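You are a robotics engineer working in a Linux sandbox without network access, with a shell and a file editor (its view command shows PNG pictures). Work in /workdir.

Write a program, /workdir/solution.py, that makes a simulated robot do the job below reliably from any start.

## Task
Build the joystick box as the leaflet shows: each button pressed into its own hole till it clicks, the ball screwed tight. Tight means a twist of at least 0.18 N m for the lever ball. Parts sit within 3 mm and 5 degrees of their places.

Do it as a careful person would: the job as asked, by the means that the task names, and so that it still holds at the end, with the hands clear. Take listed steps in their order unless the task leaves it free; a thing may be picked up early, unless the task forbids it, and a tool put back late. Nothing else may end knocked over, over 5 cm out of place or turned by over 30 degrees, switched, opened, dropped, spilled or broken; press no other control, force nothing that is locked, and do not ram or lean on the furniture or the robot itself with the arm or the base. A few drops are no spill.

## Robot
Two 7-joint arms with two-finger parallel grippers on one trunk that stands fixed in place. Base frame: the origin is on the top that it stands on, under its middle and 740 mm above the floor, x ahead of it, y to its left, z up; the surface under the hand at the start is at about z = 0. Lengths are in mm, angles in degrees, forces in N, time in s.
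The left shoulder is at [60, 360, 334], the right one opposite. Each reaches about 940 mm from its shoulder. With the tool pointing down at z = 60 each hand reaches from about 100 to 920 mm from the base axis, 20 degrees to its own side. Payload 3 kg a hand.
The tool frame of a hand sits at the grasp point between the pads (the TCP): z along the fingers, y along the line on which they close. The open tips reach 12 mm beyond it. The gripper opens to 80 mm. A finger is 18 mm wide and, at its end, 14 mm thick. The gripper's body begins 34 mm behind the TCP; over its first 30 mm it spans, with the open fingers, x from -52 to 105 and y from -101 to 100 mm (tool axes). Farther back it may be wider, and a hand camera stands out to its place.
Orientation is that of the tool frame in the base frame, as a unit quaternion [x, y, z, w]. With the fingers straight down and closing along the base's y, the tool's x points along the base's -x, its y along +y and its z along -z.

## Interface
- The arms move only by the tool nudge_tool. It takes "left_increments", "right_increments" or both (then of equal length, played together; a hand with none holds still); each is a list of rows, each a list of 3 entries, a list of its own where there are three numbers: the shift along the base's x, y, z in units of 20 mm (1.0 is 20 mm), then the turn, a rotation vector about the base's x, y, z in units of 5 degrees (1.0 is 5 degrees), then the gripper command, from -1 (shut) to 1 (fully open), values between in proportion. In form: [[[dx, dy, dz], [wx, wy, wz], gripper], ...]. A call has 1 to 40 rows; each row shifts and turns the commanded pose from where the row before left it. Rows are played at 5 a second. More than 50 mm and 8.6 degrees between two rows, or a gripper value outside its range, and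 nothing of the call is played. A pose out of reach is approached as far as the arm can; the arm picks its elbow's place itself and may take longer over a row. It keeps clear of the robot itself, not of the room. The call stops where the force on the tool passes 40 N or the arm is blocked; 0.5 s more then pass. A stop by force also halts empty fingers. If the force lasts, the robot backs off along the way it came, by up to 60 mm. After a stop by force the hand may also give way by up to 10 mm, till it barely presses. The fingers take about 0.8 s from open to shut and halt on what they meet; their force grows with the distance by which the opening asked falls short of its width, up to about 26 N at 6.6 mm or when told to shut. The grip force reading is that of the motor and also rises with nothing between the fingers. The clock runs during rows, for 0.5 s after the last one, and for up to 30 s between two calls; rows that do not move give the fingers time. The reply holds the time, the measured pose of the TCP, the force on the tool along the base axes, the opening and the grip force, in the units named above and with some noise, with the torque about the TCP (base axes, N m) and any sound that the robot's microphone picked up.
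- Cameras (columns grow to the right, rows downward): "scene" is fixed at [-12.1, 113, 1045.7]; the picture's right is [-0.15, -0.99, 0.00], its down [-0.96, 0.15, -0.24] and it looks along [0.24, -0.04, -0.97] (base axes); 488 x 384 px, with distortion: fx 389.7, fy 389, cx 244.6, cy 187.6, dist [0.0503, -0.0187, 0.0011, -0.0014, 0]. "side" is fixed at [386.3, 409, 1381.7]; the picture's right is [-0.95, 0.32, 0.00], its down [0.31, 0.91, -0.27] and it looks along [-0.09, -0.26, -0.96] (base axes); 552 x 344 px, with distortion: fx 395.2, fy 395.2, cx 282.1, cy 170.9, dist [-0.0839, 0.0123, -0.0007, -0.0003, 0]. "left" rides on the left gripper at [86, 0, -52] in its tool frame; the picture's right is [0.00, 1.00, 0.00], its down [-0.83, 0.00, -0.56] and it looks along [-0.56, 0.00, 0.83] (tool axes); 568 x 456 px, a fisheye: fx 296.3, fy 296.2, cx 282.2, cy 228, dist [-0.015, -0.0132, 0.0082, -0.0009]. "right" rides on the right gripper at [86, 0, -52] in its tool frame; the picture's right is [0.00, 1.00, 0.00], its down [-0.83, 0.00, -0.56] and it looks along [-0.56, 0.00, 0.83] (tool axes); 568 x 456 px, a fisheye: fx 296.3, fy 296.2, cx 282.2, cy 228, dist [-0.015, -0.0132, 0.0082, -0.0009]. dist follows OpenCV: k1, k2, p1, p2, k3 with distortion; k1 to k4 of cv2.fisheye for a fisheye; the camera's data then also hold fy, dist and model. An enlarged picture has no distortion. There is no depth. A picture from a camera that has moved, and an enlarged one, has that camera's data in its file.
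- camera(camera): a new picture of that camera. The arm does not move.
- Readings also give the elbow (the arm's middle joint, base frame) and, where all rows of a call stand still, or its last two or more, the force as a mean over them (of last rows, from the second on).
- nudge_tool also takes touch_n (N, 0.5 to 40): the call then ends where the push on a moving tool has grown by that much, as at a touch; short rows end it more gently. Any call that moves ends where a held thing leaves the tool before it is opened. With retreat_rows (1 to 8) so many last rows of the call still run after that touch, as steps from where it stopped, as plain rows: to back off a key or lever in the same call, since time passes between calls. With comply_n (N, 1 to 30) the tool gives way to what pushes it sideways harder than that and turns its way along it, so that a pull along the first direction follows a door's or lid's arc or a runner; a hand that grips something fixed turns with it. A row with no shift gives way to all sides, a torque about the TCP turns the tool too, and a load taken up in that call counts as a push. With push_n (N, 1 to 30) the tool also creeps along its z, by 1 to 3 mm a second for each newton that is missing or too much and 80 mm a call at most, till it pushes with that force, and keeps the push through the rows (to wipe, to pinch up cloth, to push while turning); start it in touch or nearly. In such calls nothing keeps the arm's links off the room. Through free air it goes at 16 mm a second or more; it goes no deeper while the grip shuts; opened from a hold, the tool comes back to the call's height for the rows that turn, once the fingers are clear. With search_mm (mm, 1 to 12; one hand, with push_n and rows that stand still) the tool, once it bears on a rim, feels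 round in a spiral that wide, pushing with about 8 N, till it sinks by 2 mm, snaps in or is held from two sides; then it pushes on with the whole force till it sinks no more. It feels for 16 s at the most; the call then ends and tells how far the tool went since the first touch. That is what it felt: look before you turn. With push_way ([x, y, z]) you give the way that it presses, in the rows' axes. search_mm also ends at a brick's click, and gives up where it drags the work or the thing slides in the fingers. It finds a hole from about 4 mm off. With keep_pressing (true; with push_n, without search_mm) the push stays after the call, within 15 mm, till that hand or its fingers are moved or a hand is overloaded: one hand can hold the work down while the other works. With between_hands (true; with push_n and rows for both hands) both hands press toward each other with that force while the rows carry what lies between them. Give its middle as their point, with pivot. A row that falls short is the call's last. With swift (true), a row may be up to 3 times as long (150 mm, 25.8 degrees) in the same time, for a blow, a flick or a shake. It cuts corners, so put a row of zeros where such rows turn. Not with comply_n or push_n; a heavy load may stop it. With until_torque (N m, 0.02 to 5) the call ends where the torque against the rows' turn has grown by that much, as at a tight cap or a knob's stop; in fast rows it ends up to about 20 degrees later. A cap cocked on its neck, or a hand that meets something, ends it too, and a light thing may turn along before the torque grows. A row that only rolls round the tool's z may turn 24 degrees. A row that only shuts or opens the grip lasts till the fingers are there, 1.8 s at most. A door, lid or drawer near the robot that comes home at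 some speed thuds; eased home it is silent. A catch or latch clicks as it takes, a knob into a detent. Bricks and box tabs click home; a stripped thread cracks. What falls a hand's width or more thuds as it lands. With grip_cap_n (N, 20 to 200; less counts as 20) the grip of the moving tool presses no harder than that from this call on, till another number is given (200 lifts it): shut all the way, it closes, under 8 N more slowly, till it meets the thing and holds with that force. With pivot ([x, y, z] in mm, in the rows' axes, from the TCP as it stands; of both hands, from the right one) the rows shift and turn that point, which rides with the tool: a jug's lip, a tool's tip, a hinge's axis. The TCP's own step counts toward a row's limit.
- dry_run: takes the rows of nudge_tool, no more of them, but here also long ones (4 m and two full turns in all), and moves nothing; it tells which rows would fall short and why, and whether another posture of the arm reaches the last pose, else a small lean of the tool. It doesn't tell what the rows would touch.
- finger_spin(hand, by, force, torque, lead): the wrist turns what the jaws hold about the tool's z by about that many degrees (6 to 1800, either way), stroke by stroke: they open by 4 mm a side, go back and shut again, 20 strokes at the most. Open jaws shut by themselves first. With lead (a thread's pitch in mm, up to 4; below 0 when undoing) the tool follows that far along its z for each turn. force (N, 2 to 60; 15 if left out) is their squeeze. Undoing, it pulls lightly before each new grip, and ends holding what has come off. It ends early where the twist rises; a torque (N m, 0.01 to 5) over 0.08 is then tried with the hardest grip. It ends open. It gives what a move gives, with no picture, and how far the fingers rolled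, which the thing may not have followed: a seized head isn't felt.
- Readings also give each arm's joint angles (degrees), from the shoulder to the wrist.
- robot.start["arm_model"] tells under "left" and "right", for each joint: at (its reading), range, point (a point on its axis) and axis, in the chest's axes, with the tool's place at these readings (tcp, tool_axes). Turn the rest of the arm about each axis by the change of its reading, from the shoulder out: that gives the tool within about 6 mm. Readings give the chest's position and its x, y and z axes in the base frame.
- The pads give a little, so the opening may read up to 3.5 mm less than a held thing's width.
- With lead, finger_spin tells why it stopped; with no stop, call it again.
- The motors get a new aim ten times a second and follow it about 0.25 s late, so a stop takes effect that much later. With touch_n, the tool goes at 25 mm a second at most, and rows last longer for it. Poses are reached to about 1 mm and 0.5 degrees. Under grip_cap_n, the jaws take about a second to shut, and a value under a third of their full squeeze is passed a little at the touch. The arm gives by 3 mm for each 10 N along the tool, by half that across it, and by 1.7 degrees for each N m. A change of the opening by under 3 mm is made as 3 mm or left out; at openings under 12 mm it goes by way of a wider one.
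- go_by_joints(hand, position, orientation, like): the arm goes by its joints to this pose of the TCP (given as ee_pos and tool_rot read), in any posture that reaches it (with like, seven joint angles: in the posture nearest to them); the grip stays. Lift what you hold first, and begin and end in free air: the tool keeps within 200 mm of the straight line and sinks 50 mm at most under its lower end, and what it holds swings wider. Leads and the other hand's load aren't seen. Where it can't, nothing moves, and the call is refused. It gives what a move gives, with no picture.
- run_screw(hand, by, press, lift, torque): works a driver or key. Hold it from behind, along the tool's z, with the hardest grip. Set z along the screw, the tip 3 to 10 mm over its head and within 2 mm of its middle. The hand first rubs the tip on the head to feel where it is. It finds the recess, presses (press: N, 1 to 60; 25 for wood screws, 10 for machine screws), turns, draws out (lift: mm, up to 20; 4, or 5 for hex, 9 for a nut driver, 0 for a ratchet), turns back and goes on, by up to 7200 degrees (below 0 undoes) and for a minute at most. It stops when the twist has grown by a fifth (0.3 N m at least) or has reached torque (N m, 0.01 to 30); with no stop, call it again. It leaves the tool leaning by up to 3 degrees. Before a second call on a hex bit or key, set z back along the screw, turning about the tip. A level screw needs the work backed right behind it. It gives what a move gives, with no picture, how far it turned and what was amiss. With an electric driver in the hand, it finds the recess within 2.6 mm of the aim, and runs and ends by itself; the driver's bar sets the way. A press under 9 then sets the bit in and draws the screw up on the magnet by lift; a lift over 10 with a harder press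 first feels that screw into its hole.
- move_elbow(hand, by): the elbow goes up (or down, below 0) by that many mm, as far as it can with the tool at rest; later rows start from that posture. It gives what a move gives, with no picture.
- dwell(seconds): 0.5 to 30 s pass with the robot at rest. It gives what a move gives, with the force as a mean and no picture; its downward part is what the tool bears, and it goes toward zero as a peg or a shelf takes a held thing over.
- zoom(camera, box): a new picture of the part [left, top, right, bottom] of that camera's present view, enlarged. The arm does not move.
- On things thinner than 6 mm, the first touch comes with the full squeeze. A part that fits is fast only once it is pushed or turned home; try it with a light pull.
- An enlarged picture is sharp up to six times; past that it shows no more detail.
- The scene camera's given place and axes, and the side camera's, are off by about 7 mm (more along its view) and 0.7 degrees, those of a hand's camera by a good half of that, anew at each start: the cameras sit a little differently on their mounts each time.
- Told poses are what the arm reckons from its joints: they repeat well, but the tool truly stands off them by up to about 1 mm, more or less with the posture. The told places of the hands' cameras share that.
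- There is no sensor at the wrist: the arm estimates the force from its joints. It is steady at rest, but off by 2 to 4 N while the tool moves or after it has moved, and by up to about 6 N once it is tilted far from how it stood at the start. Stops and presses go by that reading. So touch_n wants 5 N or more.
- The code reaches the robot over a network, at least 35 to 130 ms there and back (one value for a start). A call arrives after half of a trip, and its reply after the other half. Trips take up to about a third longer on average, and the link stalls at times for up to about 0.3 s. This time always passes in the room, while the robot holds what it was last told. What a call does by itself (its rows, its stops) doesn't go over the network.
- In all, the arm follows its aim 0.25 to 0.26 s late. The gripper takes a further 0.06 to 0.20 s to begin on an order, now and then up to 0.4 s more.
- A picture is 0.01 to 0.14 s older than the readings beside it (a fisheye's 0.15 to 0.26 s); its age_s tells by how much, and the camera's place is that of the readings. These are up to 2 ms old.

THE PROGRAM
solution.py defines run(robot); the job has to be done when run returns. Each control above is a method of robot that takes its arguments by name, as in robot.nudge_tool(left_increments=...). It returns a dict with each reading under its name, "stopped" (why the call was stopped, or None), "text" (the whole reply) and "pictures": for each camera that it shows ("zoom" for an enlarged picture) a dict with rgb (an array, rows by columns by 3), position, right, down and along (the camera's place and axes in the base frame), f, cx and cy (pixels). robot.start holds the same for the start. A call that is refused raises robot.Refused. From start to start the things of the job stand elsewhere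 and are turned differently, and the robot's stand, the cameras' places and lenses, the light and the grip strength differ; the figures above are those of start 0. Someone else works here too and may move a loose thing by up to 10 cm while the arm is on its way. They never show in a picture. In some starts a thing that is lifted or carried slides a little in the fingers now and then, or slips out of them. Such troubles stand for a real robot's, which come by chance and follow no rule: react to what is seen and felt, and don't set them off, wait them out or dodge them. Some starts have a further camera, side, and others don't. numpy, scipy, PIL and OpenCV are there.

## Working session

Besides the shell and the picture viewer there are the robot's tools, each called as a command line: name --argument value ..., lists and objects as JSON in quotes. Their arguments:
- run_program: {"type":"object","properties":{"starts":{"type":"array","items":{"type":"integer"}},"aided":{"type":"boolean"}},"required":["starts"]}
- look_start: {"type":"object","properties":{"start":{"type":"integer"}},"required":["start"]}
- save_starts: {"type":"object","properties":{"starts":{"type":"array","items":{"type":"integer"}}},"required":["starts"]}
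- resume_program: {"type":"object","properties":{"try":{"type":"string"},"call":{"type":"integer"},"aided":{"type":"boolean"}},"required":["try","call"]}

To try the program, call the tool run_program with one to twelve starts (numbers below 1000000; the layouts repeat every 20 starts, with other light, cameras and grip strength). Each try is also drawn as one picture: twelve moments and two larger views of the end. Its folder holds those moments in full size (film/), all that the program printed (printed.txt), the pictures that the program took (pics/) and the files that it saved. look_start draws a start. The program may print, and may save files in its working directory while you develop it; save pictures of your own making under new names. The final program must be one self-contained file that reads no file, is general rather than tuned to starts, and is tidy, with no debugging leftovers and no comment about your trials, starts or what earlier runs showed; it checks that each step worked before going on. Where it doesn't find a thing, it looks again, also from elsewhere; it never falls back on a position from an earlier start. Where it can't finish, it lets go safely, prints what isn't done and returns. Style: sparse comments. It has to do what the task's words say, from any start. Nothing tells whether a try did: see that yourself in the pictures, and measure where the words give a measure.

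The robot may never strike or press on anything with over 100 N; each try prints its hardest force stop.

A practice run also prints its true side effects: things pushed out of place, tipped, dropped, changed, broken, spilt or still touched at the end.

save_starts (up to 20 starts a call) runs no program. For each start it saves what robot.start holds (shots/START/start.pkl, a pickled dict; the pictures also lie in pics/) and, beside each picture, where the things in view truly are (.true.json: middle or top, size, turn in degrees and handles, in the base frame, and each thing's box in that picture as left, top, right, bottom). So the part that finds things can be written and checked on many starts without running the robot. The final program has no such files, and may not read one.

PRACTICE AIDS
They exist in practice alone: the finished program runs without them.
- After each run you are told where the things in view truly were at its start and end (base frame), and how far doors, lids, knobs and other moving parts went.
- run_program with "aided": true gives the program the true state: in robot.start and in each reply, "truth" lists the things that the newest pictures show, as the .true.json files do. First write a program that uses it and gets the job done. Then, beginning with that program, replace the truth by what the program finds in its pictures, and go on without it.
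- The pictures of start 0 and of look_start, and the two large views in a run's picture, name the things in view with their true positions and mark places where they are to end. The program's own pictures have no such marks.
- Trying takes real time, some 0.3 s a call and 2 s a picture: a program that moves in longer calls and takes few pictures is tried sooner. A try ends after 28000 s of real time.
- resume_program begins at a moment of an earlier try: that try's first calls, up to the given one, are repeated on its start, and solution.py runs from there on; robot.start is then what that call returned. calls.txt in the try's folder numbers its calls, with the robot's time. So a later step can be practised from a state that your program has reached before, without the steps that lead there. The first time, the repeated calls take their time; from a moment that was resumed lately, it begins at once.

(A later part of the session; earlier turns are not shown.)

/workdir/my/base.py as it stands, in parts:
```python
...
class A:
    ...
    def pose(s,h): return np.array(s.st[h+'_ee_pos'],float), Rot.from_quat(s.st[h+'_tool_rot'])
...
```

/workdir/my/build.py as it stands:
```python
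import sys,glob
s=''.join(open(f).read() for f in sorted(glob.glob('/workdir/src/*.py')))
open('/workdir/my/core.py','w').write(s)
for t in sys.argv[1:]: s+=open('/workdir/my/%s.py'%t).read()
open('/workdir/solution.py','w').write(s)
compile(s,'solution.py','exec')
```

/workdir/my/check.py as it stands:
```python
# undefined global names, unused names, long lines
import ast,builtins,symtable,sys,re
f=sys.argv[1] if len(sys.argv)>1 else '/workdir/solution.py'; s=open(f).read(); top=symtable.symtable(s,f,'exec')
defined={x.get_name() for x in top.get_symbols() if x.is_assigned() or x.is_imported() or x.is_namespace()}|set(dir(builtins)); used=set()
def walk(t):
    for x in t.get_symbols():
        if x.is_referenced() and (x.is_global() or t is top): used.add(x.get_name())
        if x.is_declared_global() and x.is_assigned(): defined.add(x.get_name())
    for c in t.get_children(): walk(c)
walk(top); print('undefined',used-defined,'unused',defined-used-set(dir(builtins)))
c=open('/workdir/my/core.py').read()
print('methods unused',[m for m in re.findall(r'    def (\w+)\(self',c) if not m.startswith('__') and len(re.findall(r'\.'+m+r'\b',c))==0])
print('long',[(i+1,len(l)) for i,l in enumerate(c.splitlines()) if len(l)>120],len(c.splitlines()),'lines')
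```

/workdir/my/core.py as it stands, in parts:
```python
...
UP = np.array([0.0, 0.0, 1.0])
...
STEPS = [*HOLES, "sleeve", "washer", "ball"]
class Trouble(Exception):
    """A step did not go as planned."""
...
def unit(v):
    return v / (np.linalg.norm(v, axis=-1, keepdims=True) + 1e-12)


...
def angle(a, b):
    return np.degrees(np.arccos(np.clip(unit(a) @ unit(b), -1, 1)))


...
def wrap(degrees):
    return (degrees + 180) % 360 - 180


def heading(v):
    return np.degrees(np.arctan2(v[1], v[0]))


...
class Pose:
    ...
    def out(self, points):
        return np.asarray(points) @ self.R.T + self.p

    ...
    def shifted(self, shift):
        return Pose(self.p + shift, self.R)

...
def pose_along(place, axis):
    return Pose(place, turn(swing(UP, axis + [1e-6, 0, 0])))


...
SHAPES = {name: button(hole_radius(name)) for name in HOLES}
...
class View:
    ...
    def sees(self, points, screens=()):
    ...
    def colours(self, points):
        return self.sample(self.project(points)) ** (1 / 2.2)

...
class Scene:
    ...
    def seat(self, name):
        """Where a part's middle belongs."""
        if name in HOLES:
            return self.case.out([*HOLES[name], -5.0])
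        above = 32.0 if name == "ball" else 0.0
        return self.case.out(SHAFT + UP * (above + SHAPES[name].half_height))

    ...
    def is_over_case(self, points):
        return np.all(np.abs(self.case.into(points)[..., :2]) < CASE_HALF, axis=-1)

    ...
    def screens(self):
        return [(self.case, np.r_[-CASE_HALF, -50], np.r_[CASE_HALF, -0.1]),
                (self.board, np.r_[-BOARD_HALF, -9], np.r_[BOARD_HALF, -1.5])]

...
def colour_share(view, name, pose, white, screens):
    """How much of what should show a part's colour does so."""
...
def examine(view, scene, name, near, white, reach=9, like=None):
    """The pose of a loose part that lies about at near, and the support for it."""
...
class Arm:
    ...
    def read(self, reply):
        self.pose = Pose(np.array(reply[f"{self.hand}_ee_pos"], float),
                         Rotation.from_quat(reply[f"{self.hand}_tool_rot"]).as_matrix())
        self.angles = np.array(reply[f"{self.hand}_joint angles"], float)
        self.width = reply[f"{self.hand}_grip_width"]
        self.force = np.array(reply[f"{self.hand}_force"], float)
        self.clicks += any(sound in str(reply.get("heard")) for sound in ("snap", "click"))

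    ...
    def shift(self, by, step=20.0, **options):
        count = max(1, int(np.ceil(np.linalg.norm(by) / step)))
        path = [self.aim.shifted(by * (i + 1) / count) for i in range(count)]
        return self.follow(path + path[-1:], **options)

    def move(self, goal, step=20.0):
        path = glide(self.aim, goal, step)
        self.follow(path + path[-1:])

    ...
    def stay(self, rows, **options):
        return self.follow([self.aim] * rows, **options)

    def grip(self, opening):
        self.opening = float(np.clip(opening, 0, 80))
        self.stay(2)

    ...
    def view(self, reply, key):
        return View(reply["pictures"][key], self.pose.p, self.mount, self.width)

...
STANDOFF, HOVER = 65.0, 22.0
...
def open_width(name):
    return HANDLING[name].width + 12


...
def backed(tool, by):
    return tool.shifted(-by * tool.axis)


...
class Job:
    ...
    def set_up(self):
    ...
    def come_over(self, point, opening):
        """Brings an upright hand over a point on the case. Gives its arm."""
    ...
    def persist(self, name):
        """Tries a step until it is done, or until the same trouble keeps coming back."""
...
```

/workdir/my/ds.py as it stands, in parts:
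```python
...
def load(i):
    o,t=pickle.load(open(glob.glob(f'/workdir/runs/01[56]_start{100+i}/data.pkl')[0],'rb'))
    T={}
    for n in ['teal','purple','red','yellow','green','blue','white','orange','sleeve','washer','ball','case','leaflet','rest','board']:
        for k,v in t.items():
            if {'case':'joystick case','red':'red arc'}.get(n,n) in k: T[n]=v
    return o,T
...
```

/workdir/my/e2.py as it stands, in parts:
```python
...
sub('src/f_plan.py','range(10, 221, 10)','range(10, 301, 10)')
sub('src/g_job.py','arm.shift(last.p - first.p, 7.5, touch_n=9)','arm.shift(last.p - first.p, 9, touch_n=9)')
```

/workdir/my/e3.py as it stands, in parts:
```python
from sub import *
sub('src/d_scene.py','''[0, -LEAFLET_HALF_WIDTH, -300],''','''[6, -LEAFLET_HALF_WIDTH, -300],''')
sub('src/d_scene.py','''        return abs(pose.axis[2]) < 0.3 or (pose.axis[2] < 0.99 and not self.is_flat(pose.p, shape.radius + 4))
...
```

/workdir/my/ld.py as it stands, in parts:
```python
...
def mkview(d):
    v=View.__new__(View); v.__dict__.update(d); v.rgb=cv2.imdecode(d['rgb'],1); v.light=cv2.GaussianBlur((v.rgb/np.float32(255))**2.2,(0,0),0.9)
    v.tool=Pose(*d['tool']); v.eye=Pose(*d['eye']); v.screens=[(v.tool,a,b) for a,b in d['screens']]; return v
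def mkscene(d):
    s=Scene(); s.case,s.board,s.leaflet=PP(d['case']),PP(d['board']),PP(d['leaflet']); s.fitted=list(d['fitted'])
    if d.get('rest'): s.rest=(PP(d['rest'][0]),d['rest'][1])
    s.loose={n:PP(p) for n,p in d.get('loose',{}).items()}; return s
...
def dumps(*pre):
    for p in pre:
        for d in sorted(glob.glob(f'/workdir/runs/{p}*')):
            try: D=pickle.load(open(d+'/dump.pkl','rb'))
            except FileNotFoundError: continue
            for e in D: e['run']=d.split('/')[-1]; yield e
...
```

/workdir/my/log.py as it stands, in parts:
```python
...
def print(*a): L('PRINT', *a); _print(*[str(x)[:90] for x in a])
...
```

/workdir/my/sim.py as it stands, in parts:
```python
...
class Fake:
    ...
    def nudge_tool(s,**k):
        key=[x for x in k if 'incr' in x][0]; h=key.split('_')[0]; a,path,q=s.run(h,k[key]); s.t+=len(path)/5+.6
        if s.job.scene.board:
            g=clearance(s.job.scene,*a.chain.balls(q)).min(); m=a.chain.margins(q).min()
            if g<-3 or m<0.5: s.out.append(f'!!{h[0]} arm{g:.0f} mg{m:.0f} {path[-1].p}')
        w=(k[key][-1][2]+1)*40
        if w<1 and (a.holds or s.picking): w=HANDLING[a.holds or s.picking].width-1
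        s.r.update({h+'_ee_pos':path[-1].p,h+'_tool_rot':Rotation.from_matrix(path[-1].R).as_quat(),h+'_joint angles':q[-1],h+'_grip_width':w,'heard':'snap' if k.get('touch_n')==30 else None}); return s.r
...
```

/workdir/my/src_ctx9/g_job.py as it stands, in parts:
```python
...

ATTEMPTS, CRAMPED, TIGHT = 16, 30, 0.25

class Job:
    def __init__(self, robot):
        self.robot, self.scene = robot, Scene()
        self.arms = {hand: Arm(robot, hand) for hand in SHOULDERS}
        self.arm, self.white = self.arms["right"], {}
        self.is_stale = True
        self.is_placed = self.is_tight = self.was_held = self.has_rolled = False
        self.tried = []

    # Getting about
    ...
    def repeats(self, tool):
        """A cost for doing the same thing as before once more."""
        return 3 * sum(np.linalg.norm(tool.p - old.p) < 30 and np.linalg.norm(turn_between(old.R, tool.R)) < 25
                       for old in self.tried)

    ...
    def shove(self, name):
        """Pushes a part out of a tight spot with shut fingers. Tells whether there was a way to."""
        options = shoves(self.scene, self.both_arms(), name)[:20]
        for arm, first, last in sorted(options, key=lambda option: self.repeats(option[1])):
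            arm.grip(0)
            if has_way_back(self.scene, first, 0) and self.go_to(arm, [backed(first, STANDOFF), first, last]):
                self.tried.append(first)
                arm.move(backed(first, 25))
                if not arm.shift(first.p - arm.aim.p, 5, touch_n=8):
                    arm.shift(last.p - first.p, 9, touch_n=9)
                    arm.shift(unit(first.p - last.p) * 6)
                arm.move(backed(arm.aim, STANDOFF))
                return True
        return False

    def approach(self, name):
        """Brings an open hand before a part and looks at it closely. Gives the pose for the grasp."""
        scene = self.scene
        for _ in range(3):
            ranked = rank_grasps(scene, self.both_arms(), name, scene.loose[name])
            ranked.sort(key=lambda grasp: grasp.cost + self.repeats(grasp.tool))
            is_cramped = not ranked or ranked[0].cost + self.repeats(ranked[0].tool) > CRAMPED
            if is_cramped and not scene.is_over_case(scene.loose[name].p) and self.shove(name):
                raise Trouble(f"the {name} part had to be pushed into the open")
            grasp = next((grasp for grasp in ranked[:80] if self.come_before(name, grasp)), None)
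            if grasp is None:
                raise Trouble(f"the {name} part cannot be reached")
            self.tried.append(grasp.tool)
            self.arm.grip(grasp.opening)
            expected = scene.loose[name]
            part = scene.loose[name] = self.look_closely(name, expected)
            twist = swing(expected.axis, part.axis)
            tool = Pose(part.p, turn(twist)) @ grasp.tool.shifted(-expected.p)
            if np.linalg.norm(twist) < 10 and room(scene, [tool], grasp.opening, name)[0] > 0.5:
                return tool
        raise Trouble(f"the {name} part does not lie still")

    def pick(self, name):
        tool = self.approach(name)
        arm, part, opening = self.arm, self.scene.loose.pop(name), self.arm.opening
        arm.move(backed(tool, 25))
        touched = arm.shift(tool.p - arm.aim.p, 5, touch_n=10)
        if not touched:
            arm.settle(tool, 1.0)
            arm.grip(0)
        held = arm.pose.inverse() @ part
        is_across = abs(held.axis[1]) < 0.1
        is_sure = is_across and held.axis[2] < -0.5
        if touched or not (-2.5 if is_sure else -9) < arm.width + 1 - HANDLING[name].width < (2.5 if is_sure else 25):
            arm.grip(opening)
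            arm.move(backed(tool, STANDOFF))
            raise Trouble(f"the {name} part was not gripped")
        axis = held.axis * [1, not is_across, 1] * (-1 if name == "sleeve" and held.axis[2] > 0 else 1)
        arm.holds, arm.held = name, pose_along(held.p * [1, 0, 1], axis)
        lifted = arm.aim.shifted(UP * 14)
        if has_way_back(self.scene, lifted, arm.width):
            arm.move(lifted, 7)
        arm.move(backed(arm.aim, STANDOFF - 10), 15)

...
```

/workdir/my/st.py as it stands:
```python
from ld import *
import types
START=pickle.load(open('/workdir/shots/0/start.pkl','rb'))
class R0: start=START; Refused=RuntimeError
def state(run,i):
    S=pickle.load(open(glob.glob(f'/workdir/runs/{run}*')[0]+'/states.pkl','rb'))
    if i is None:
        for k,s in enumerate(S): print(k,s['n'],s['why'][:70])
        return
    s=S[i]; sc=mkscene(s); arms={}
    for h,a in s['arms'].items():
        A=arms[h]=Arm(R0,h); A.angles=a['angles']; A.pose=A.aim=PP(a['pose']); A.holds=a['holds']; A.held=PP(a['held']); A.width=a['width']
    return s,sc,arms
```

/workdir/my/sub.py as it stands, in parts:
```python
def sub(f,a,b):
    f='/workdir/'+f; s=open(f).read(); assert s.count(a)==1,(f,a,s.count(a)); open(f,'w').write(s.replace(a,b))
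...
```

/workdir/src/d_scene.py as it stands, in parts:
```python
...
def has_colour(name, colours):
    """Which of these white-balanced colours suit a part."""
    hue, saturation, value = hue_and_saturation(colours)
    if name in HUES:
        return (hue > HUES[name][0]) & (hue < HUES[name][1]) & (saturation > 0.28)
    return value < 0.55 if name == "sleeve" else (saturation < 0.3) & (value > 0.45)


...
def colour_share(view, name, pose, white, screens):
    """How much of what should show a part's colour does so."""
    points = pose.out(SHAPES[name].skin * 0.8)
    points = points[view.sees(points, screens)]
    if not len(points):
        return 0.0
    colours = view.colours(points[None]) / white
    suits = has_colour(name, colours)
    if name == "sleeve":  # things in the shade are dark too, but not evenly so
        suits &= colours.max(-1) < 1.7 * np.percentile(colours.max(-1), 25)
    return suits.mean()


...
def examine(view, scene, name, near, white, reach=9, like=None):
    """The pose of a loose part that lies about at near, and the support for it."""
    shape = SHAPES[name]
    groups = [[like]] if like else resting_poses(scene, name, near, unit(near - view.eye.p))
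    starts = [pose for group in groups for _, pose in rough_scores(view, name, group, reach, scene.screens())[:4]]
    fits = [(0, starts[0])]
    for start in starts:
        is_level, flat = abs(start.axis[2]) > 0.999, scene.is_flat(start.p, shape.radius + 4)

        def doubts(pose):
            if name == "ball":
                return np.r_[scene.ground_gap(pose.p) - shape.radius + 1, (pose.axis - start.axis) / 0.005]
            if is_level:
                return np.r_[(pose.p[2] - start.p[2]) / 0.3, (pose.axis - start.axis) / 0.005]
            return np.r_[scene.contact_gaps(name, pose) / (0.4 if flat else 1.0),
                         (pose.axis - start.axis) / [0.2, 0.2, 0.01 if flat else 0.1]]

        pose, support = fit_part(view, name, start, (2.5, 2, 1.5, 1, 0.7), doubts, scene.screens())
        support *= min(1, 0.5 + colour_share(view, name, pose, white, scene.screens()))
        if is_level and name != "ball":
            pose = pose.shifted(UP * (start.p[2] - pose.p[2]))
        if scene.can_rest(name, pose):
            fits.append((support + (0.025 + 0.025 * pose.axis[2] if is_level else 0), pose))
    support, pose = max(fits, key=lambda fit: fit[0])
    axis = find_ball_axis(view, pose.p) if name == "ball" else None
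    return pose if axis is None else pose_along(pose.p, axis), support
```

```bash
cd /workdir/my && cat > d14.py <<'EOF'
from st import *
from multiprocessing import Pool
E=[];seen={}
for e in dumps('029','030','031','032','033','035','036','037','038','040'):
    if e['kind'] in('close','ident') and e['name']=='sleeve' and e['truth']['sleeve'][1] is not None:
        k=(e['run'],e['kind'],tuple(e['truth']['sleeve'][0])); seen[k]=seen.get(k,0)+1
        if seen[k]<=4: E.append(e)
print(len(E))
_fp=core.fit_part; F=[]
def fp(*a,**k):
    r=_fp(*a,**k); F.append(r); return r
core.fit_part=fp
def one(e):
    sc=mkscene(e); sc.board.p[2]=9; v=mkview(e['view']); F.clear(); w=e['white'][e.get('arm',e['hand'])]; out=[]
    examine(v,sc,'sleeve',e['like'][0] if e['kind']=='close' else e['near'],w,9); t,tilt=e['truth']['sleeve']
    for p,s in F:
        if s<0.35: continue
        sk=SHAPES['sleeve'].skin; pts=p.out(sk*0.8); pts=pts[v.sees(pts,sc.screens())]
        if not len(pts): continue
        ins=(v.colours(pts[None])/w).max(-1)[0]; ar=(v.colours(p.out(sk*[2.2,2.2,1.5])[None])/w).max(-1)[0]; a=angle(p.axis,UP)
        d=np.linalg.norm(np.cross(p.p-t,unit(t-v.eye.p)))
        out.append(dict(run=e['run'],n=e['n'],kind=e['kind'],s=s,err=np.linalg.norm(p.p-t),lat=d,da=abs(min(a,180-a)-min(tilt,180-tilt)),old=colour_share(v,'sleeve',p,w,sc.screens()),ins=ins,ar=ar,case=sc.is_over_case(p.p)))
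    return out
pickle.dump(sum(Pool(2).map(one,E),[]),open('/tmp/sl.pkl','wb'))
EOF
OMP_NUM_THREADS=1 python3 d14.py; cat > d15.py <<'EOF'
import pickle,numpy as np
np.set_printoptions(precision=2,suppress=True,linewidth=200)
R=pickle.load(open('/tmp/sl.pkl','rb'))
G=[r for r in R if r['err']<3.5 and r['da']<12]; B=[r for r in R if r['lat']>7]
print(len(G),len(B))
def rep(name,f):
    print(name,'good',np.percentile([f(r) for r in G],[0,1,3,10,25,50]),'bad',np.percentile([f(r) for r in B],[25,50,75,90,97,100]))
rep('old',lambda r:r['old'])
for q in (65,75):
  for k in (.6,.7,.8): rep(f'{q} {k}',lambda r:np.mean((r['ins']<k*np.percentile(r['ar'],q))&(r['ins']<.55)))
f=lambda r:np.mean((r['ins']<.7*np.percentile(r['ar'],75))&(r['ins']<.55))
for r in sorted(G,key=f)[:8]: print(r['run'],r['n'],r['kind'],'%.2f %.2f %.2f'%(r['s'],r['old'],f(r)),r['case'],np.percentile(r['ins'],[25,50,75]),np.percentile(r['ar'],[50,75]))
print()
for r in sorted(B,key=lambda r:-r['s'])[:14]: print(r['run'],r['n'],r['kind'],'%.2f %.2f %.2f lat %.0f'%(r['s'],r['old'],f(r),r['lat']),r['case'],np.percentile(r['ins'],[25,50,75]),np.percentile(r['ar'],[50,75]))
EOF
python3 d15.py
```

```text
164
221 215
old good [0.35 0.41 0.46 0.65 0.78 0.92] bad [0.38 0.42 0.46 0.54 0.71 1.  ]
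65 0.6 good [0.46 0.57 0.64 0.83 0.93 0.99] bad [0.41 0.43 0.49 0.56 0.63 0.97]
65 0.7 good [0.46 0.57 0.65 0.88 0.96 1.  ] bad [0.42 0.44 0.51 0.59 0.7  0.97]
65 0.8 good [0.46 0.57 0.65 0.92 0.98 1.  ] bad [0.42 0.48 0.52 0.62 0.75 1.  ]
75 0.6 good [0.46 0.57 0.65 0.88 0.96 1.  ] bad [0.42 0.43 0.5  0.59 0.65 0.97]
75 0.7 good [0.46 0.57 0.65 0.92 0.98 1.  ] bad [0.42 0.46 0.51 0.62 0.73 0.97]
75 0.8 good [0.46 0.57 0.65 0.92 0.98 1.  ] bad [0.42 0.48 0.54 0.62 0.8  1.  ]
036_start659 152 ident 0.69 0.46 0.46 False [0.35 0.56 0.61] [1.02 1.06]
036_start643 1238 close 0.74 0.39 0.57 True [0.23 0.5  0.69] [0.91 1.09]
036_start643 1238 close 0.75 0.40 0.57 True [0.23 0.51 0.74] [0.91 1.08]
036_start659 1989 ident 0.41 0.58 0.58 False [0.32 0.4  0.77] [0.92 0.97]
036_start659 1989 ident 0.39 0.58 0.58 False [0.32 0.41 0.75] [0.91 0.97]
032_start506 707 close 0.75 0.45 0.61 True [0.16 0.38 0.99] [0.61 0.66]
036_start659 488 ident 0.70 0.64 0.64 False [0.33 0.52 0.57] [0.95 0.99]
035_start634 371 ident 0.79 0.65 0.65 False [0.34 0.52 0.58] [1.21 1.3 ]

040_start695 154 close 0.73 0.49 0.54 lat 12 False [0.28 0.49 0.8 ] [0.6  0.79]
038_start681 1063 ident 0.72 0.96 0.96 lat 9 False [0.34 0.37 0.39] [1.32 1.66]
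038_start681 1063 ident 0.71 0.97 0.97 lat 9 False [0.32 0.36 0.43] [1.49 1.66]
032_start515 556 close 0.65 0.43 0.43 lat 12 False [0.28 0.66 0.7 ] [0.69 0.76]
040_start695 154 close 0.65 0.56 0.59 lat 11 False [0.27 0.41 0.81] [0.59 0.78]
032_start515 556 close 0.65 0.43 0.43 lat 12 False [0.28 0.66 0.7 ] [0.69 0.77]
032_start515 556 close 0.64 0.43 0.43 lat 12 False [0.28 0.66 0.7 ] [0.69 0.77]
040_start695 154 close 0.64 0.57 0.60 lat 11 False [0.27 0.42 0.81] [0.59 0.76]
033_start614 681 close 0.62 0.35 0.54 lat 9 False [0.18 0.36 0.8 ] [0.64 0.79]
032_start515 556 close 0.59 0.43 0.43 lat 12 False [0.28 0.65 0.7 ] [0.69 0.76]
030_start515 122 close 0.59 0.64 0.66 lat 11 False [0.28 0.32 0.6 ] [0.61 0.71]
030_start515 132 close 0.59 0.46 0.52 lat 12 False [0.28 0.51 0.72] [0.64 0.75]
032_start515 548 close 0.58 0.71 0.72 lat 14 False [0.23 0.3  0.42] [0.48 0.59]
032_start515 548 close 0.58 0.71 0.72 lat 14 False [0.23 0.3  0.42] [0.48 0.59]
```

```bash
cd /workdir/my && cat >> d15.py <<'EOF'
print('---')
g=lambda r,k=.75,m=.65:np.mean(r['ins']<min(m,k*np.percentile(r['ar'],75)))
for k in (.7,.75,.8): rep(f'k{k}',lambda r:g(r,k))
for r in G:
    if r['case']: print(r['run'],r['n'],r['kind'],'%.2f %.2f %.2f'%(r['s'],r['old'],g(r)),np.percentile(r['ins'],[25,50,75]),np.percentile(r['ar'],[50,75]))
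EOF
python3 d15.py | sed -n '/---/,$p'
```

```text
---
k0.7 good [0.61 0.67 0.81 0.98 0.99 1.  ] bad [0.43 0.48 0.55 0.64 0.74 1.  ]
k0.75 good [0.61 0.67 0.82 0.99 1.   1.  ] bad [0.43 0.49 0.57 0.64 0.77 1.  ]
k0.8 good [0.62 0.67 0.82 0.99 1.   1.  ] bad [0.43 0.51 0.59 0.67 0.82 1.  ]
029_start402 858 ident 0.69 0.89 0.99 [0.29 0.33 0.4 ] [0.71 1.07]
029_start402 858 ident 0.69 0.89 0.99 [0.29 0.33 0.4 ] [0.71 1.07]
029_start402 858 ident 0.70 0.88 0.99 [0.29 0.33 0.39] [0.71 1.07]
029_start402 858 ident 0.69 0.88 1.00 [0.29 0.33 0.4 ] [0.71 1.07]
029_start402 871 close 0.72 1.00 1.00 [0.31 0.32 0.34] [0.46 0.73]
029_start402 871 close 0.72 1.00 1.00 [0.31 0.32 0.34] [0.46 0.73]
029_start406 933 ident 0.76 0.73 1.00 [0.16 0.21 0.27] [0.62 0.89]
029_start406 933 ident 0.74 0.74 0.99 [0.16 0.2  0.27] [0.63 0.82]
029_start406 933 ident 0.74 0.74 0.99 [0.16 0.2  0.27] [0.62 0.81]
029_start406 933 ident 0.76 0.73 1.00 [0.16 0.21 0.27] [0.62 0.87]
029_start406 933 ident 0.76 0.73 1.00 [0.16 0.21 0.27] [0.62 0.87]
029_start406 948 close 0.79 0.54 1.00 [0.13 0.2  0.32] [0.51 0.68]
029_start406 948 close 0.80 0.54 1.00 [0.13 0.2  0.32] [0.51 0.68]
029_start406 948 close 0.74 0.54 1.00 [0.13 0.2  0.32] [0.5  0.67]
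029_start406 948 close 0.71 0.57 1.00 [0.13 0.2  0.32] [0.5  0.68]
029_start406 948 close 0.80 0.54 1.00 [0.13 0.2  0.32] [0.51 0.68]
032_start506 694 ident 0.74 0.60 0.90 [0.14 0.21 0.28] [0.66 0.67]
032_start506 707 close 0.75 0.45 0.61 [0.16 0.38 0.99] [0.61 0.66]
036_start643 1225 ident 0.66 0.71 0.79 [0.25 0.35 0.47] [0.64 0.69]
036_start643 1225 ident 0.66 0.71 0.75 [0.26 0.34 0.48] [0.64 0.69]
036_start643 1238 close 0.74 0.39 0.71 [0.23 0.5  0.69] [0.91 1.09]
036_start643 1238 close 0.75 0.40 0.71 [0.23 0.51 0.74] [0.91 1.08]
```

```bash
cd /workdir/my && cat > e4.py <<'EOF'
from sub import *
sub('src/d_scene.py','''    return value < 0.55 if name == "sleeve" else (saturation < 0.3) & (value > 0.45)''','''    return (saturation < 0.3) & (value > 0.45)''')
sub('src/d_scene.py','''    suits = has_colour(name, colours)
    if name == "sleeve":  # things in the shade are dark too, but not evenly so
        suits &= colours.max(-1) < 1.7 * np.percentile(colours.max(-1), 25)
    return suits.mean()
''','''    if name != "sleeve":
        return has_colour(name, colours).mean()
    around = view.colours(pose.out(SHAPES[name].skin * [2.2, 2.2, 1.5])[None]) / white
    return np.mean(colours.max(-1) < min(0.65, 0.75 * np.percentile(around.max(-1), 75)))
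''')
sub('src/d_scene.py','min(1, 0.5 + colour_share(view, name, pose, white, scene.screens()))','min(1, colour_share(view, name, pose, white, scene.screens()) / 0.85)')
sub('src/g_job.py','''            is_cramped = not ranked or ranked[0].cost + self.repeats(ranked[0].tool) > CRAMPED
''','''            is_cramped = not ranked or ranked[0].cost + 4 * self.misses > CRAMPED
''')
sub('src/g_job.py','ATTEMPTS, CRAMPED, TIGHT = 16, 30, 0.25','ATTEMPTS, CRAMPED, TIGHT = 16, 34, 0.25')
sub('src/g_job.py','''        self.tried = []
''','''        self.tried, self.misses = [], 0
''')
sub('src/g_job.py','''                self.tried.append(first)
''','''                self.tried, self.misses = [*self.tried, first], 0
''')
sub('src/g_job.py','''            arm.move(backed(tool, STANDOFF))
            raise Trouble(f"the {name} part was not gripped")
''','''            arm.move(backed(tool, STANDOFF))
            self.misses += 1
            raise Trouble(f"the {name} part was not gripped")
''')
sub('src/g_job.py','''        arm.holds, arm.held = name, pose_along(held.p * [1, 0, 1], axis)
''','''        arm.holds, arm.held, self.misses = name, pose_along(held.p * [1, 0, 1], axis), 0
''')
EOF
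python3 e4.py; python3 build.py; OMP_NUM_THREADS=1 python3 r2.py c a; cat r1.py | head -40
```

```text
close 85 good 78 wrong 6 very wrong 5 unsure 1 median err 0.74
ident 49 good 46 wrong 0 very wrong 0 unsure 3 median err 1.51
030 515 171 close sleeve [547. 251.   7.] 90 8.7 39 0.45 -> 9.6 7 0.68
030 515 185 close sleeve [547. 251.   7.] 90 10.6 6 0.47 -> 8.2 2 0.50
030 515 224 close sleeve [547. 251.   7.] 90 8.6 38 0.45 -> 9.6 7 0.69
037 663 579 close white [535.  96.  20.] 54 10.3 54 0.37 -> 3.3 27 0.46
037 663 579 ident white [535.  96.  20.] 54 10.3 54 0.37 -> 3.3 27 0.46
037 666 623 ident white [ 547. -253.   16.] 82 4.3 82 0.36 -> 1.4 21 0.44
040 695 154 close sleeve [541. 241.  13.] 65 15.2 24 0.66 -> 0.6 2 0.63
040 695 252 close sleeve [541. 268.   7.] 90 12.4 90 0.44 -> 2.4 1 0.62
040 695 324 close sleeve [542. 269.   7.] 90 11.5 90 0.43 -> 6.9 34 0.55
040 695 403 close sleeve [541. 263.   7.] 90 6.5 26 0.49 -> 8.1 7 0.70
040 695 480 close sleeve [541. 263.   7.] 90 6.5 26 0.49 -> 8.2 6 0.59
040 695 554 close sleeve [541. 263.   7.] 90 7.3 10 0.40 -> 2.7 0 0.51
# regression: full search on all saved close views
from ld import *
from multiprocessing import Pool
names=sys.argv[1].split(',') if len(sys.argv)>1 and sys.argv[1]!='all' else STEPS
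def ok(d): return d['kind'] in('close','ident') and d['name'] in names and not(d['run']=='030_start515' and d['name']=='sleeve' and d['n']>140) and d['truth'][d['name']][1] is not None
D=[d for d in dumps('024','025','026','027','029','03') if ok(d)]
if len(sys.argv)>2: D=[d for d in D if d['truth'][d['name']][1] not in (0,180) or d['name']=='sleeve']
def one(d):
    v=mkview(d['view']); sc=mkscene(d); n=d['name']; near=PP(d['like']).p if d['kind']=='close' else d['near']; t,tilt=d['truth'][n]
    p,s=examine(v,sc,n,near,d['white'][d.get('arm',d['hand'])],17 if n=='white' else 9)
    a=angle(p.axis,UP); da=0 if n=='ball' else min(abs(a-tilt),abs(180-a-tilt) if n in('sleeve','washer') else 999)
    return d['run'],d['n'],d['kind'],n,np.linalg.norm(near-t)<25,s,np.linalg.norm(p.p-t),da,tilt,t
if __name__=='__main__':
    R=Pool(2).map(one,D,4); good=[r for r in R if r[4] and r[6]<3.5 and r[7]<12 and r[5]>=PROOF[r[3]]]
    print(len(R),'there',sum(r[4] for r in R),'good',len(good),'sup pct',np.percentile([r[5] for r in good],[5,25,50]))
    for r in R:
        if r not in good if False else not any(r is g for g in good):
            if r[4] or r[5]>=PROOF[r[3]]-.05: print(r[0],r[1],r[2],r[3],'there' if r[4] else 'ABSENT',f'sup {r[5]:.2f} err {r[6]:.1f} {r[7]:.0f}deg true tilt {r[8]}',r[9])
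```

```bash
cd /workdir/my && cat > d16.py <<'EOF'
from st import *
E=pickle.load(open('/tmp/nf.pkl','rb'))
for e in E:
    if e['name']!='sleeve' or e['truth']['sleeve'][1]!=90 or e['run'][:3] not in('030','040') or e['n'] not in (171,185,224,252,324,403,480,554,632,953): continue
    n=e['name']; out=[]
    for dx in (0,1.5,3,8):
        sc=mkscene(e); sc.board.p[2]=9; v=mkview(e['view']); sc.leaflet=sc.leaflet.shifted(np.array([dx,0,0]))
        p,s=examine(v,sc,n,e['like'][0] if e['kind']=='close' else e['near'],e['white'][e['hand']],9); out.append('%.1f/%.2f'%(np.linalg.norm(p.p-e['truth'][n][0]),s))
    print(e['run'][:3],e['n'],out)
EOF
python3 d16.py; grep -h furniture ../runs/038*/log.txt | cut -c1-70 | head -8
```

```text
030 171 ['9.6/0.68', '8.1/0.67', '8.0/0.55', '7.3/0.51']
030 185 ['8.2/0.50', '6.9/0.54', '8.5/0.48', '1.0/0.70']
030 224 ['9.6/0.69', '9.4/0.70', '7.5/0.51', '7.5/0.51']
040 252 ['2.4/0.62', '1.4/0.63', '0.7/0.67', '0.6/0.66']
040 324 ['6.9/0.55', '1.0/0.57', '1.2/0.65', '1.0/0.65']
040 403 ['8.1/0.70', '8.6/0.68', '7.5/0.72', '5.8/0.52']
040 480 ['8.2/0.59', '8.6/0.61', '7.4/0.72', '5.8/0.51']
040 554 ['2.7/0.51', '1.6/0.61', '0.4/0.67', '0.9/0.67']
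040 632 ['7.8/0.70', '8.9/0.67', '7.5/0.71', '1.8/0.49']
040 953 ['8.1/0.75', '6.8/0.71', '7.5/0.72', '0.2/0.49']
[18 16] furniture [np.float64(0.68), np.float64(0.9)] [375.8 131.    9
[84 80] furniture [np.float64(0.71), np.float64(0.89)] [375.6 134.    
[18 15] furniture [np.float64(0.67), np.float64(0.84)] [375.   82.9   
[86 84] furniture [np.float64(0.76), np.float64(0.8)] [375.2  84.9   9
[15 13] furniture [np.float64(0.75), np.float64(0.82)] [376.   87.1   
[79 75] furniture [np.float64(0.76), np.float64(0.88)] [373.9  84.9   
[17 15] furniture [np.float64(0.75), np.float64(0.86)] [367.9  80.3   
[79 82] furniture [np.float64(0.78), np.float64(0.83)] [373.6  83.4   
```

```bash
cd /workdir && cat > my/tight.py <<'EOF'


# ---------------- development only: measures the twist that the ball holds ----------------
def work(s):
    s.set_up()
    for name in STEPS[-3:]:
        s.persist(name)
    middle = s.scene.seat('ball')
    a = s.come_over(middle, open_width('ball'))
    a.shift(middle - a.aim.p, 5, touch_n=10); a.grip(0); a.stay(5)
    def step(by, n=14):
        r = RB.nudge_tool(**{a.hand + '_increments': [[[0, 0, 0], [0, 0, t / 5], -1] for t in (by / 2, by / 2, 0, 0)]})
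        T = [RB.nudge_tool(**{a.hand + '_increments': [[[0, 0, 0], [0, 0, 0], -1]]}) for _ in range(n)]
        a.read(T[-1]); a.aim = a.pose
        return np.mean([t[a.hand + '_torque'][2] for t in T]), np.std([t[a.hand + '_torque'][2] for t in T]), heading(a.pose.R[:, 0])
    yaw = lambda: (RB.camera(camera=a.hand), RB.T('ball')['yaw'])[1]
    base, sd, h0 = step(0, 30); y0 = yaw(); out = []
    for by in (.3, .3, .4, .5, .5, 1, 1, 1, 2, 2, 3, 3):
        t, _, h = step(-by); out.append('%.1f:%.0f:%.2f' % (wrap(h0 - h), wrap(y0 - yaw()), t - base))
    _print('base %.2f sd %.2f; tool turn:ball turn:torque' % (base, sd), *out)
    a.grip(50); a.shift(UP * 55)
Job.work = work
EOF
python3 my/build.py log tight && python3 my/check.py
```

```text
undefined set() unused {'collections', 'button'}
methods unused []
long [] 1832 lines
```

run_program --starts '[695,715,735,755,775]' --aided true

```text
start 695: the program ran to its end; ended at 682 s after 672 calls; force stops 0; side effects: none; picture: runs/041_start695/film.png
truly, at the start (base frame, mm): shaft sleeve middle [541.0, 241.0, 13.0], turned -80.0 degrees; dust washer middle [325.0, 311.0, 22.0], turned 90.0 degrees; large red arcade button middle [233.0, -240.0, 24.0], turned -39.0 degrees; large yellow arcade button middle [507.0, -251.0, 24.0], turned -35.0 degrees; large green arcade button middle [190.0, -89.0, 15.0], turned -117.0 degrees; large blue arcade button middle [400.0, -255.0, 24.0], turned 159.0 degrees; large white arcade button middle [141.0, -188.0, 15.0], turned -3.0 degrees; large orange arcade button middle [293.0, -330.0, 19.0], turned 73.0 degrees; small teal arcade button middle [461.0, -176.0, 24.0], turned 110.0 degrees; small purple arcade button middle [428.0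, -106.0, 24.0], turned -97.0 degrees; lever ball middle [274.0, 458.0, 26.0], turned 116.0 degrees; joystick box leaflet middle [650.0, 85.0, 133.0], turned -90.0 degrees; peg rest middle [325.0, 345.0, 17.0], turned -90.0 degrees; joystick case middle [385.0, 85.0, 55.0], turned -90.0 degrees; grey project board middle [375.0, 85.0, 5.0], turned -90.0 degrees
truly, at the end (base frame, mm): shaft sleeve middle [373.0, 173.0, 75.0], turned -22.0 degrees; dust washer middle [325.0, 311.0, 22.0], turned 90.0 degrees; large red arcade button middle [233.0, -240.0, 24.0], turned -39.0 degrees; large yellow arcade button middle [507.0, -251.0, 24.0], turned -35.0 degrees; large green arcade button middle [190.0, -89.0, 15.0], turned -117.0 degrees; large blue arcade button middle [400.0, -255.0, 24.0], turned 159.0 degrees; large white arcade button middle [141.0, -188.0, 15.0], turned -3.0 degrees; large orange arcade button middle [293.0, -330.0, 19.0], turned 73.0 degrees; small teal arcade button middle [461.0, -176.0, 24.0], turned 110.0 degrees; small purple arcade button middle [428.0, -106.0, 24.0], turned -97.0 degrees; lever ball middle [274.0, 458.0, 26.0], turned 116.0 degrees
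the washer part was not found
the washer part was not found
the washer part was not found
the washer part was not found
the washer part was not found
gave up on the washer part
not done: teal, purple, red, yellow, green, blue, white, orange, washer, ball

start 715: the program ran to its end; ended at 636 s after 526 calls; force stops 0; side effects: none; picture: runs/041_start715/film.png
truly, at the start (base frame, mm): shaft sleeve middle [541.0, 241.0, 13.0], turned -80.0 degrees; dust washer middle [325.0, 311.0, 22.0], turned 90.0 degrees; large red arcade button middle [233.0, -240.0, 24.0], turned -39.0 degrees; large yellow arcade button middle [507.0, -251.0, 24.0], turned -35.0 degrees; large green arcade button middle [190.0, -89.0, 15.0], turned -117.0 degrees; large blue arcade button middle [400.0, -255.0, 24.0], turned 159.0 degrees; large white arcade button middle [141.0, -188.0, 15.0], turned -3.0 degrees; large orange arcade button middle [293.0, -330.0, 19.0], turned 73.0 degrees; small teal arcade button middle [461.0, -176.0, 24.0], turned 110.0 degrees; small purple arcade button middle [428.0, -106.0, 24.0], turned -97.0 degrees; lever ball middle [274.0, 458.0, 26.0], turned 116.0 degrees; joystick box leaflet middle [650.0, 85.0, 133.0], turned -90.0 degrees; joystick case middle [385.0, 85.0, 55.0], turned -90.0 degrees; peg rest middle [325.0, 345.0, 17.0], turned -90.0 degrees; grey project board middle [375.0, 85.0, 5.0], turned -90.0 degrees
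truly, at the end (base frame, mm): shaft sleeve middle [374.0, 173.0, 75.0], turned -23.0 degrees; dust washer middle [374.0, 174.0, 60.0], turned 78.0 degrees; large red arcade button middle [233.0, -240.0, 24.0], turned -39.0 degrees; large yellow arcade button middle [507.0, -251.0, 24.0], turned -35.0 degrees; large green arcade button middle [190.0, -89.0, 15.0], turned -117.0 degrees; large blue arcade button middle [400.0, -255.0, 24.0], turned 159.0 degrees; large white arcade button middle [141.0, -188.0, 15.0], turned -3.0 degrees; large orange arcade button middle [293.0, -330.0, 19.0], turned 73.0 degrees; small teal arcade button middle [461.0, -176.0, 24.0], turned 110.0 degrees; small purple arcade button middle [428.0, -106.0, 24.0], turned -97.0 degrees; lever ball middle [373.0, 173.0, 107.0], turned 77.0 degrees
base 0.09 sd 0.07; tool turn:ball turn:torque 0.4:0:-0.02 0.7:0:-0.04 0.9:1:-0.03 1.5:1:-0.00 2.0:2:-0.00 3.1:3:-0.14 3.9:4:-0.03 5.1:5:-0.07 7.1:6:0.08 8.9:8:0.12 12.1:11:0.10 15.1:14:0.16

start 735: the program ran to its end; ended at 654 s after 538 calls; force stops 0; side effects: none; picture: runs/041_start735/film.png
truly, at the start (base frame, mm): shaft sleeve middle [541.0, 241.0, 13.0], turned -80.0 degrees; dust washer middle [325.0, 311.0, 22.0], turned 90.0 degrees; large red arcade button middle [233.0, -240.0, 24.0], turned -39.0 degrees; large yellow arcade button middle [507.0, -251.0, 24.0], turned -35.0 degrees; large green arcade button middle [190.0, -89.0, 15.0], turned -117.0 degrees; large blue arcade button middle [400.0, -255.0, 24.0], turned 159.0 degrees; large white arcade button middle [141.0, -188.0, 15.0], turned -3.0 degrees; large orange arcade button middle [293.0, -330.0, 19.0], turned 73.0 degrees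; small teal arcade button middle [461.0, -176.0, 24.0], turned 110.0 degrees; small purple arcade button middle [428.0, -106.0, 24.0], turned -97.0 degrees; lever ball middle [274.0, 458.0, 26.0], turned 116.0 degrees; joystick box leaflet middle [650.0, 85.0, 133.0], turned -90.0 degrees; peg rest middle [325.0, 345.0, 17.0], turned -90.0 degrees; joystick case middle [385.0, 85.0, 55.0], turned -90.0 degrees; grey project board middle [375.0, 85.0, 5.0], turned -90.0 degrees
truly, at the end (base frame, mm): shaft sleeve middle [373.0, 174.0, 75.0], turned -22.0 degrees; dust washer middle [373.0, 174.0, 60.0], turned 90.0 degrees; large red arcade button middle [233.0, -240.0, 24.0], turned -39.0 degrees; large yellow arcade button middle [507.0, -251.0, 24.0], turned -35.0 degrees; large green arcade button middle [190.0, -89.0, 15.0], turned -117.0 degrees; large blue arcade button middle [400.0, -255.0, 24.0], turned 159.0 degrees; large white arcade button middle [141.0, -188.0, 15.0], turned -3.0 degrees; large orange arcade button middle [293.0, -330.0, 19.0], turned 73.0 degrees; small teal arcade button middle [461.0, -176.0, 24.0], turned 110.0 degrees; small purple arcade button middle [428.0, -106.0, 24.0], turned -97.0 degrees; lever ball middle [373.0, 173.0, 107.0], turned 77.0 degrees
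base 0.16 sd 0.06; tool turn:ball turn:torque 0.4:1:-0.00 0.7:1:-0.03 1.0:2:-0.02 1.5:2:0.00 1.7:2:0.01 2.9:3:-0.02 3.9:4:-0.05 4.9:5:-0.06 7.0:7:0.06 8.9:9:0.08 12.1:12:0.01 15.0:15:0.08

start 755: the program ran to its end; ended at 625 s after 542 calls; force stops 0; side effects: none; picture: runs/041_start755/film.png
truly, at the start (base frame, mm): shaft sleeve middle [541.0, 241.0, 13.0], turned -80.0 degrees; dust washer middle [325.0, 311.0, 22.0], turned 90.0 degrees; large red arcade button middle [233.0, -240.0, 24.0], turned -39.0 degrees; large yellow arcade button middle [507.0, -251.0, 24.0], turned -35.0 degrees; large green arcade button middle [190.0, -89.0, 15.0], turned -117.0 degrees; large blue arcade button middle [400.0, -255.0, 24.0], turned 159.0 degrees; large white arcade button middle [141.0, -188.0, 15.0], turned -3.0 degrees; large orange arcade button middle [293.0, -330.0, 19.0], turned 73.0 degrees; small teal arcade button middle [461.0, -176.0, 24.0], turned 110.0 degrees; small purple arcade button middle [428.0, -106.0, 24.0], turned -97.0 degrees; lever ball middle [274.0, 458.0, 26.0], turned 116.0 degrees; joystick box leaflet middle [650.0, 85.0, 133.0], turned -90.0 degrees; peg rest middle [325.0, 345.0, 17.0], turned -90.0 degrees; joystick case middle [385.0, 85.0, 55.0], turned -90.0 degrees; grey project board middle [375.0, 85.0, 5.0], turned -90.0 degrees
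truly, at the end (base frame, mm): shaft sleeve middle [374.0, 174.0, 75.0], turned -23.0 degrees; dust washer middle [373.0, 173.0, 60.0], turned 76.0 degrees; large red arcade button middle [233.0, -240.0, 24.0], turned -39.0 degrees; large yellow arcade button middle [507.0, -251.0, 24.0], turned -35.0 degrees; large green arcade button middle [190.0, -89.0, 15.0], turned -117.0 degrees; large blue arcade button middle [400.0, -255.0, 24.0], turned 159.0 degrees; large white arcade button middle [141.0, -188.0, 15.0], turned -3.0 degrees; large orange arcade button middle [293.0, -330.0, 19.0], turned 73.0 degrees; small teal arcade button middle [461.0, -176.0, 24.0], turned 110.0 degrees; small purple arcade button middle [428.0, -106.0, 24.0], turned -97.0 degrees; lever ball middle [373.0, 173.0, 107.0], turned 79.0 degrees
base 0.37 sd 0.05; tool turn:ball turn:torque 0.2:1:0.00 0.6:1:-0.00 0.9:2:0.01 1.4:2:-0.03 1.7:3:-0.02 2.8:4:-0.09 3.8:5:-0.09 4.8:6:-0.11 6.7:7:-0.05 8.8:9:-0.11 11.9:12:-0.17 15.0:14:-0.04

start 775: the program ran to its end; ended at 1344 s after 1075 calls; force stops 0; side effects: none; picture: runs/041_start775/film.png
truly, at the start (base frame, mm): shaft sleeve middle [541.0, 241.0, 13.0], turned -80.0 degrees; dust washer middle [325.0, 311.0, 22.0], turned 90.0 degrees; large red arcade button middle [233.0, -240.0, 24.0], turned -39.0 degrees; large yellow arcade button middle [507.0, -251.0, 24.0], turned -35.0 degrees; large green arcade button middle [190.0, -89.0, 15.0], turned -117.0 degrees; large blue arcade button middle [400.0, -255.0, 24.0], turned 159.0 degrees; large white arcade button middle [141.0, -188.0, 15.0], turned -3.0 degrees; large orange arcade button middle [293.0, -330.0, 19.0], turned 73.0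 degrees; small teal arcade button middle [461.0, -176.0, 24.0], turned 110.0 degrees; small purple arcade button middle [428.0, -106.0, 24.0], turned -97.0 degrees; lever ball middle [274.0, 458.0, 26.0], turned 116.0 degrees; joystick box leaflet middle [650.0, 85.0, 133.0], turned -90.0 degrees; joystick case middle [385.0, 85.0, 55.0], turned -90.0 degrees; grey project board middle [375.0, 85.0, 5.0], turned -90.0 degrees; peg rest middle [325.0, 345.0, 17.0], turned -90.0 degrees
truly, at the end (base frame, mm): shaft sleeve middle [374.0, 173.0, 75.0], turned -21.0 degrees; dust washer middle [374.0, 174.0, 60.0], turned 90.0 degrees; large red arcade button middle [233.0, -240.0, 24.0], turned -39.0 degrees; large yellow arcade button middle [507.0, -251.0, 24.0], turned -35.0 degrees; large green arcade button middle [190.0, -89.0, 15.0], turned -117.0 degrees; large blue arcade button middle [400.0, -255.0, 24.0], turned 159.0 degrees; large white arcade button middle [141.0, -188.0, 15.0], turned -3.0 degrees; large orange arcade button middle [292.0, -331.0, 19.0], turned 74.0 degrees; small teal arcade button middle [461.0, -176.0, 24.0], turned 110.0 degrees; small purple arcade button middle [428.0, -106.0, 24.0], turned -97.0 degrees; lever ball middle [374.0, 173.0, 107.0], turned 153.0 degrees
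the ball part slipped out of the fingers
the ball part slipped out of the fingers
the ball part slipped out of the fingers
base 0.12 sd 0.04; tool turn:ball turn:torque -0.1:0:-0.00 0.3:0:-0.03 0.6:0:0.02 1.5:1:-0.01 1.7:1:-0.02 2.6:2:0.01 3.7:2:0.00 4.7:2:-0.01 6.7:4:0.04 8.7:5:0.12 12.1:5:0.03 15.1:5:-0.05
```

```bash
cd /workdir && grep "examine washer" runs/041_start695/log.txt | cut -c1-130 | head -24; grep -h "examine washer" runs/041_start7*/log.txt runs/040_start695/log.txt | cut -c1-130 | head -20
```

```text
[91 90]   examine washer  [324.9 311.7  10. ] tilt 0 sup 0.52 err [ -0.1   0.7 -12. ] 0
[92 90]   examine washer  [542.5 221.3  10. ] tilt 0 sup 0.28 err [217.5 -89.7 -12. ] 0
[93 90]   examine washer  [202.1 -80.8  10. ] tilt 0 sup 0.22 err [-122.9 -391.8  -12. ] 0
[102 90]   examine washer  [ 138.7 -190.7    1. ] tilt 0 sup 0.33 err [-186.3 -501.7  -21. ] 0
[103 90]   examine washer  [ 315.7 -328.3    1. ] tilt 0 sup 0.20 err [  -9.3 -639.3  -21. ] 0
[104 90]   examine washer  [207.8 -59.2  10. ] tilt 0 sup 0.20 err [-117.2 -370.2  -12. ] 0
[111 90]   examine washer  [ 138.8 -190.7    1. ] tilt 0 sup 0.32 err [-186.2 -501.7  -21. ] 0
[120 127]   examine washer  [325.7 312.4  10. ] tilt 0 sup 0.47 err [  0.7   1.4 -12. ] 0
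[121 127]   examine washer  [541.3 267.8   6.7] tilt 18 sup 0.18 err [216.3 -43.2 -15.3] 0
[122 127]   examine washer  [542.8 221.9  10. ] tilt 0 sup 0.27 err [217.8 -89.1 -12. ] 0
[124 127]   examine washer  [ 325.  -331.2    6.1] tilt 17 sup 0.20 err [  -0.  -642.2  -15.9] 0
[138 142]   examine washer  [324.1 310.8  10. ] tilt 0 sup 0.54 err [ -0.9  -0.2 -12. ] 0
[139 142]   examine washer  [327.6 336.9  10. ] tilt 0 sup 0.11 err [  2.6  25.9 -12. ] 0
[140 142]   examine washer  [541.3 259.2  14.6] tilt 16 sup 0.23 err [216.3 -51.8  -7.4] 0
[142 142]   examine washer  [206.2 -92.9  10. ] tilt 0 sup 0.23 err [-118.8 -403.9  -12. ] 0
[218 246]   examine washer  [325.2 311.6  10. ] tilt 0 sup 0.52 err [  0.2   0.6 -12. ] 0
[219 246]   examine washer  [202.4 -80.9  10. ] tilt 0 sup 0.21 err [-122.6 -391.9  -12. ] 0
[220 246]   examine washer  [299.3 317.9  10. ] tilt 0 sup 0.14 err [-25.7   6.9 -12. ] 0
[228 246]   examine washer  [ 139.2 -190.4    1. ] tilt 0 sup 0.31 err [-185.8 -501.4  -21. ] 0
[229 246]   examine washer  [ 325.8 -331.3    6.5] tilt 18 sup 0.19 err [   0.8 -642.3  -15.5] 0
[230 246]   examine washer  [ 233.9 -236.    10. ] tilt 0 sup 0.14 err [ -91.1 -547.   -12. ] 0
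[236 246]   examine washer  [ 139.  -190.7    1. ] tilt 0 sup 0.33 err [-186.  -501.7  -21. ] 0
[244 282]   examine washer  [325.6 312.7  10. ] tilt 0 sup 0.47 err [  0.6   1.7 -12. ] 0
[245 282]   examine washer  [312.7 290.   10. ] tilt 0 sup 0.13 err [-12.3 -21.  -12. ] 0
[88 84]   examine washer  [325.6 310.7  22. ] tilt 0 sup 0.94 err [ 0.6 -0.3  0. ] 0
[101 84]   examine washer  [ 138.7 -190.5    1. ] tilt 0 sup 0.33 err [-186.3 -501.5  -21. ] 0
[185 227]   examine washer like [325.5 310.7  22. ] tilt 0 sup 0.84 err [ 0.5 -0.3  0. ] 0
[94 85]   examine washer  [326.1 311.1  22. ] tilt 0 sup 0.94 err [1.1 0.1 0. ] 0
[102 85]   examine washer  [ 137.8 -191.     1. ] tilt 0 sup 0.37 err [-187.2 -502.   -21. ] 0
[201 234]   examine washer like [325.1 310.7  22. ] tilt 0 sup 0.80 err [ 0.1 -0.3  0. ] 0
[103 91]   examine washer  [325.5 311.   22. ] tilt 0 sup 0.94 err [0.5 0.  0. ] 0
[117 91]   examine washer  [ 138.9 -189.5    1. ] tilt 0 sup 0.30 err [-186.1 -500.5  -21. ] 0
[205 226]   examine washer like [324.9 311.4  22. ] tilt 0 sup 0.80 err [-0.1  0.4  0. ] 0
[86 84]   examine washer  [325.3 311.2  22. ] tilt 0 sup 0.95 err [0.3 0.2 0. ] 0
[99 84]   examine washer  [ 138.4 -190.9    1. ] tilt 0 sup 0.30 err [-186.6 -501.9  -21. ] 0
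[186 230]   examine washer like [325.  311.1  22. ] tilt 0 sup 0.82 err [-0.   0.1  0. ] 0
[89 88]   examine washer  [325.1 311.3  10. ] tilt 0 sup 0.51 err [  0.1   0.3 -12. ] 0
[90 88]   examine washer  [542.1 207.1  10.5] tilt 25 sup 0.18 err [ 217.1 -103.9  -11.5] 0
[91 88]   examine washer  [541.6 257.1  16.6] tilt 13 sup 0.24 err [216.6 -53.9  -5.4] 0
[92 88]   examine washer  [196.3 -89.5   1. ] tilt 0 sup 0.25 err [-128.7 -400.5  -21. ] 0
[103 88]   examine washer  [ 138.8 -190.4    1. ] tilt 0 sup 0.33 err [-186.2 -501.4  -21. ] 0
[104 88]   examine washer  [207.8 -57.4  10. ] tilt 0 sup 0.22 err [-117.2 -368.4  -12. ] 0
[105 88]   examine washer  [ 314.3 -330.4   10. ] tilt 0 sup 0.23 err [ -10.7 -641.4  -12. ] 0
[112 88]   examine washer  [ 138.9 -190.4    1. ] tilt 0 sup 0.34 err [-186.1 -501.4  -21. ] 0
```

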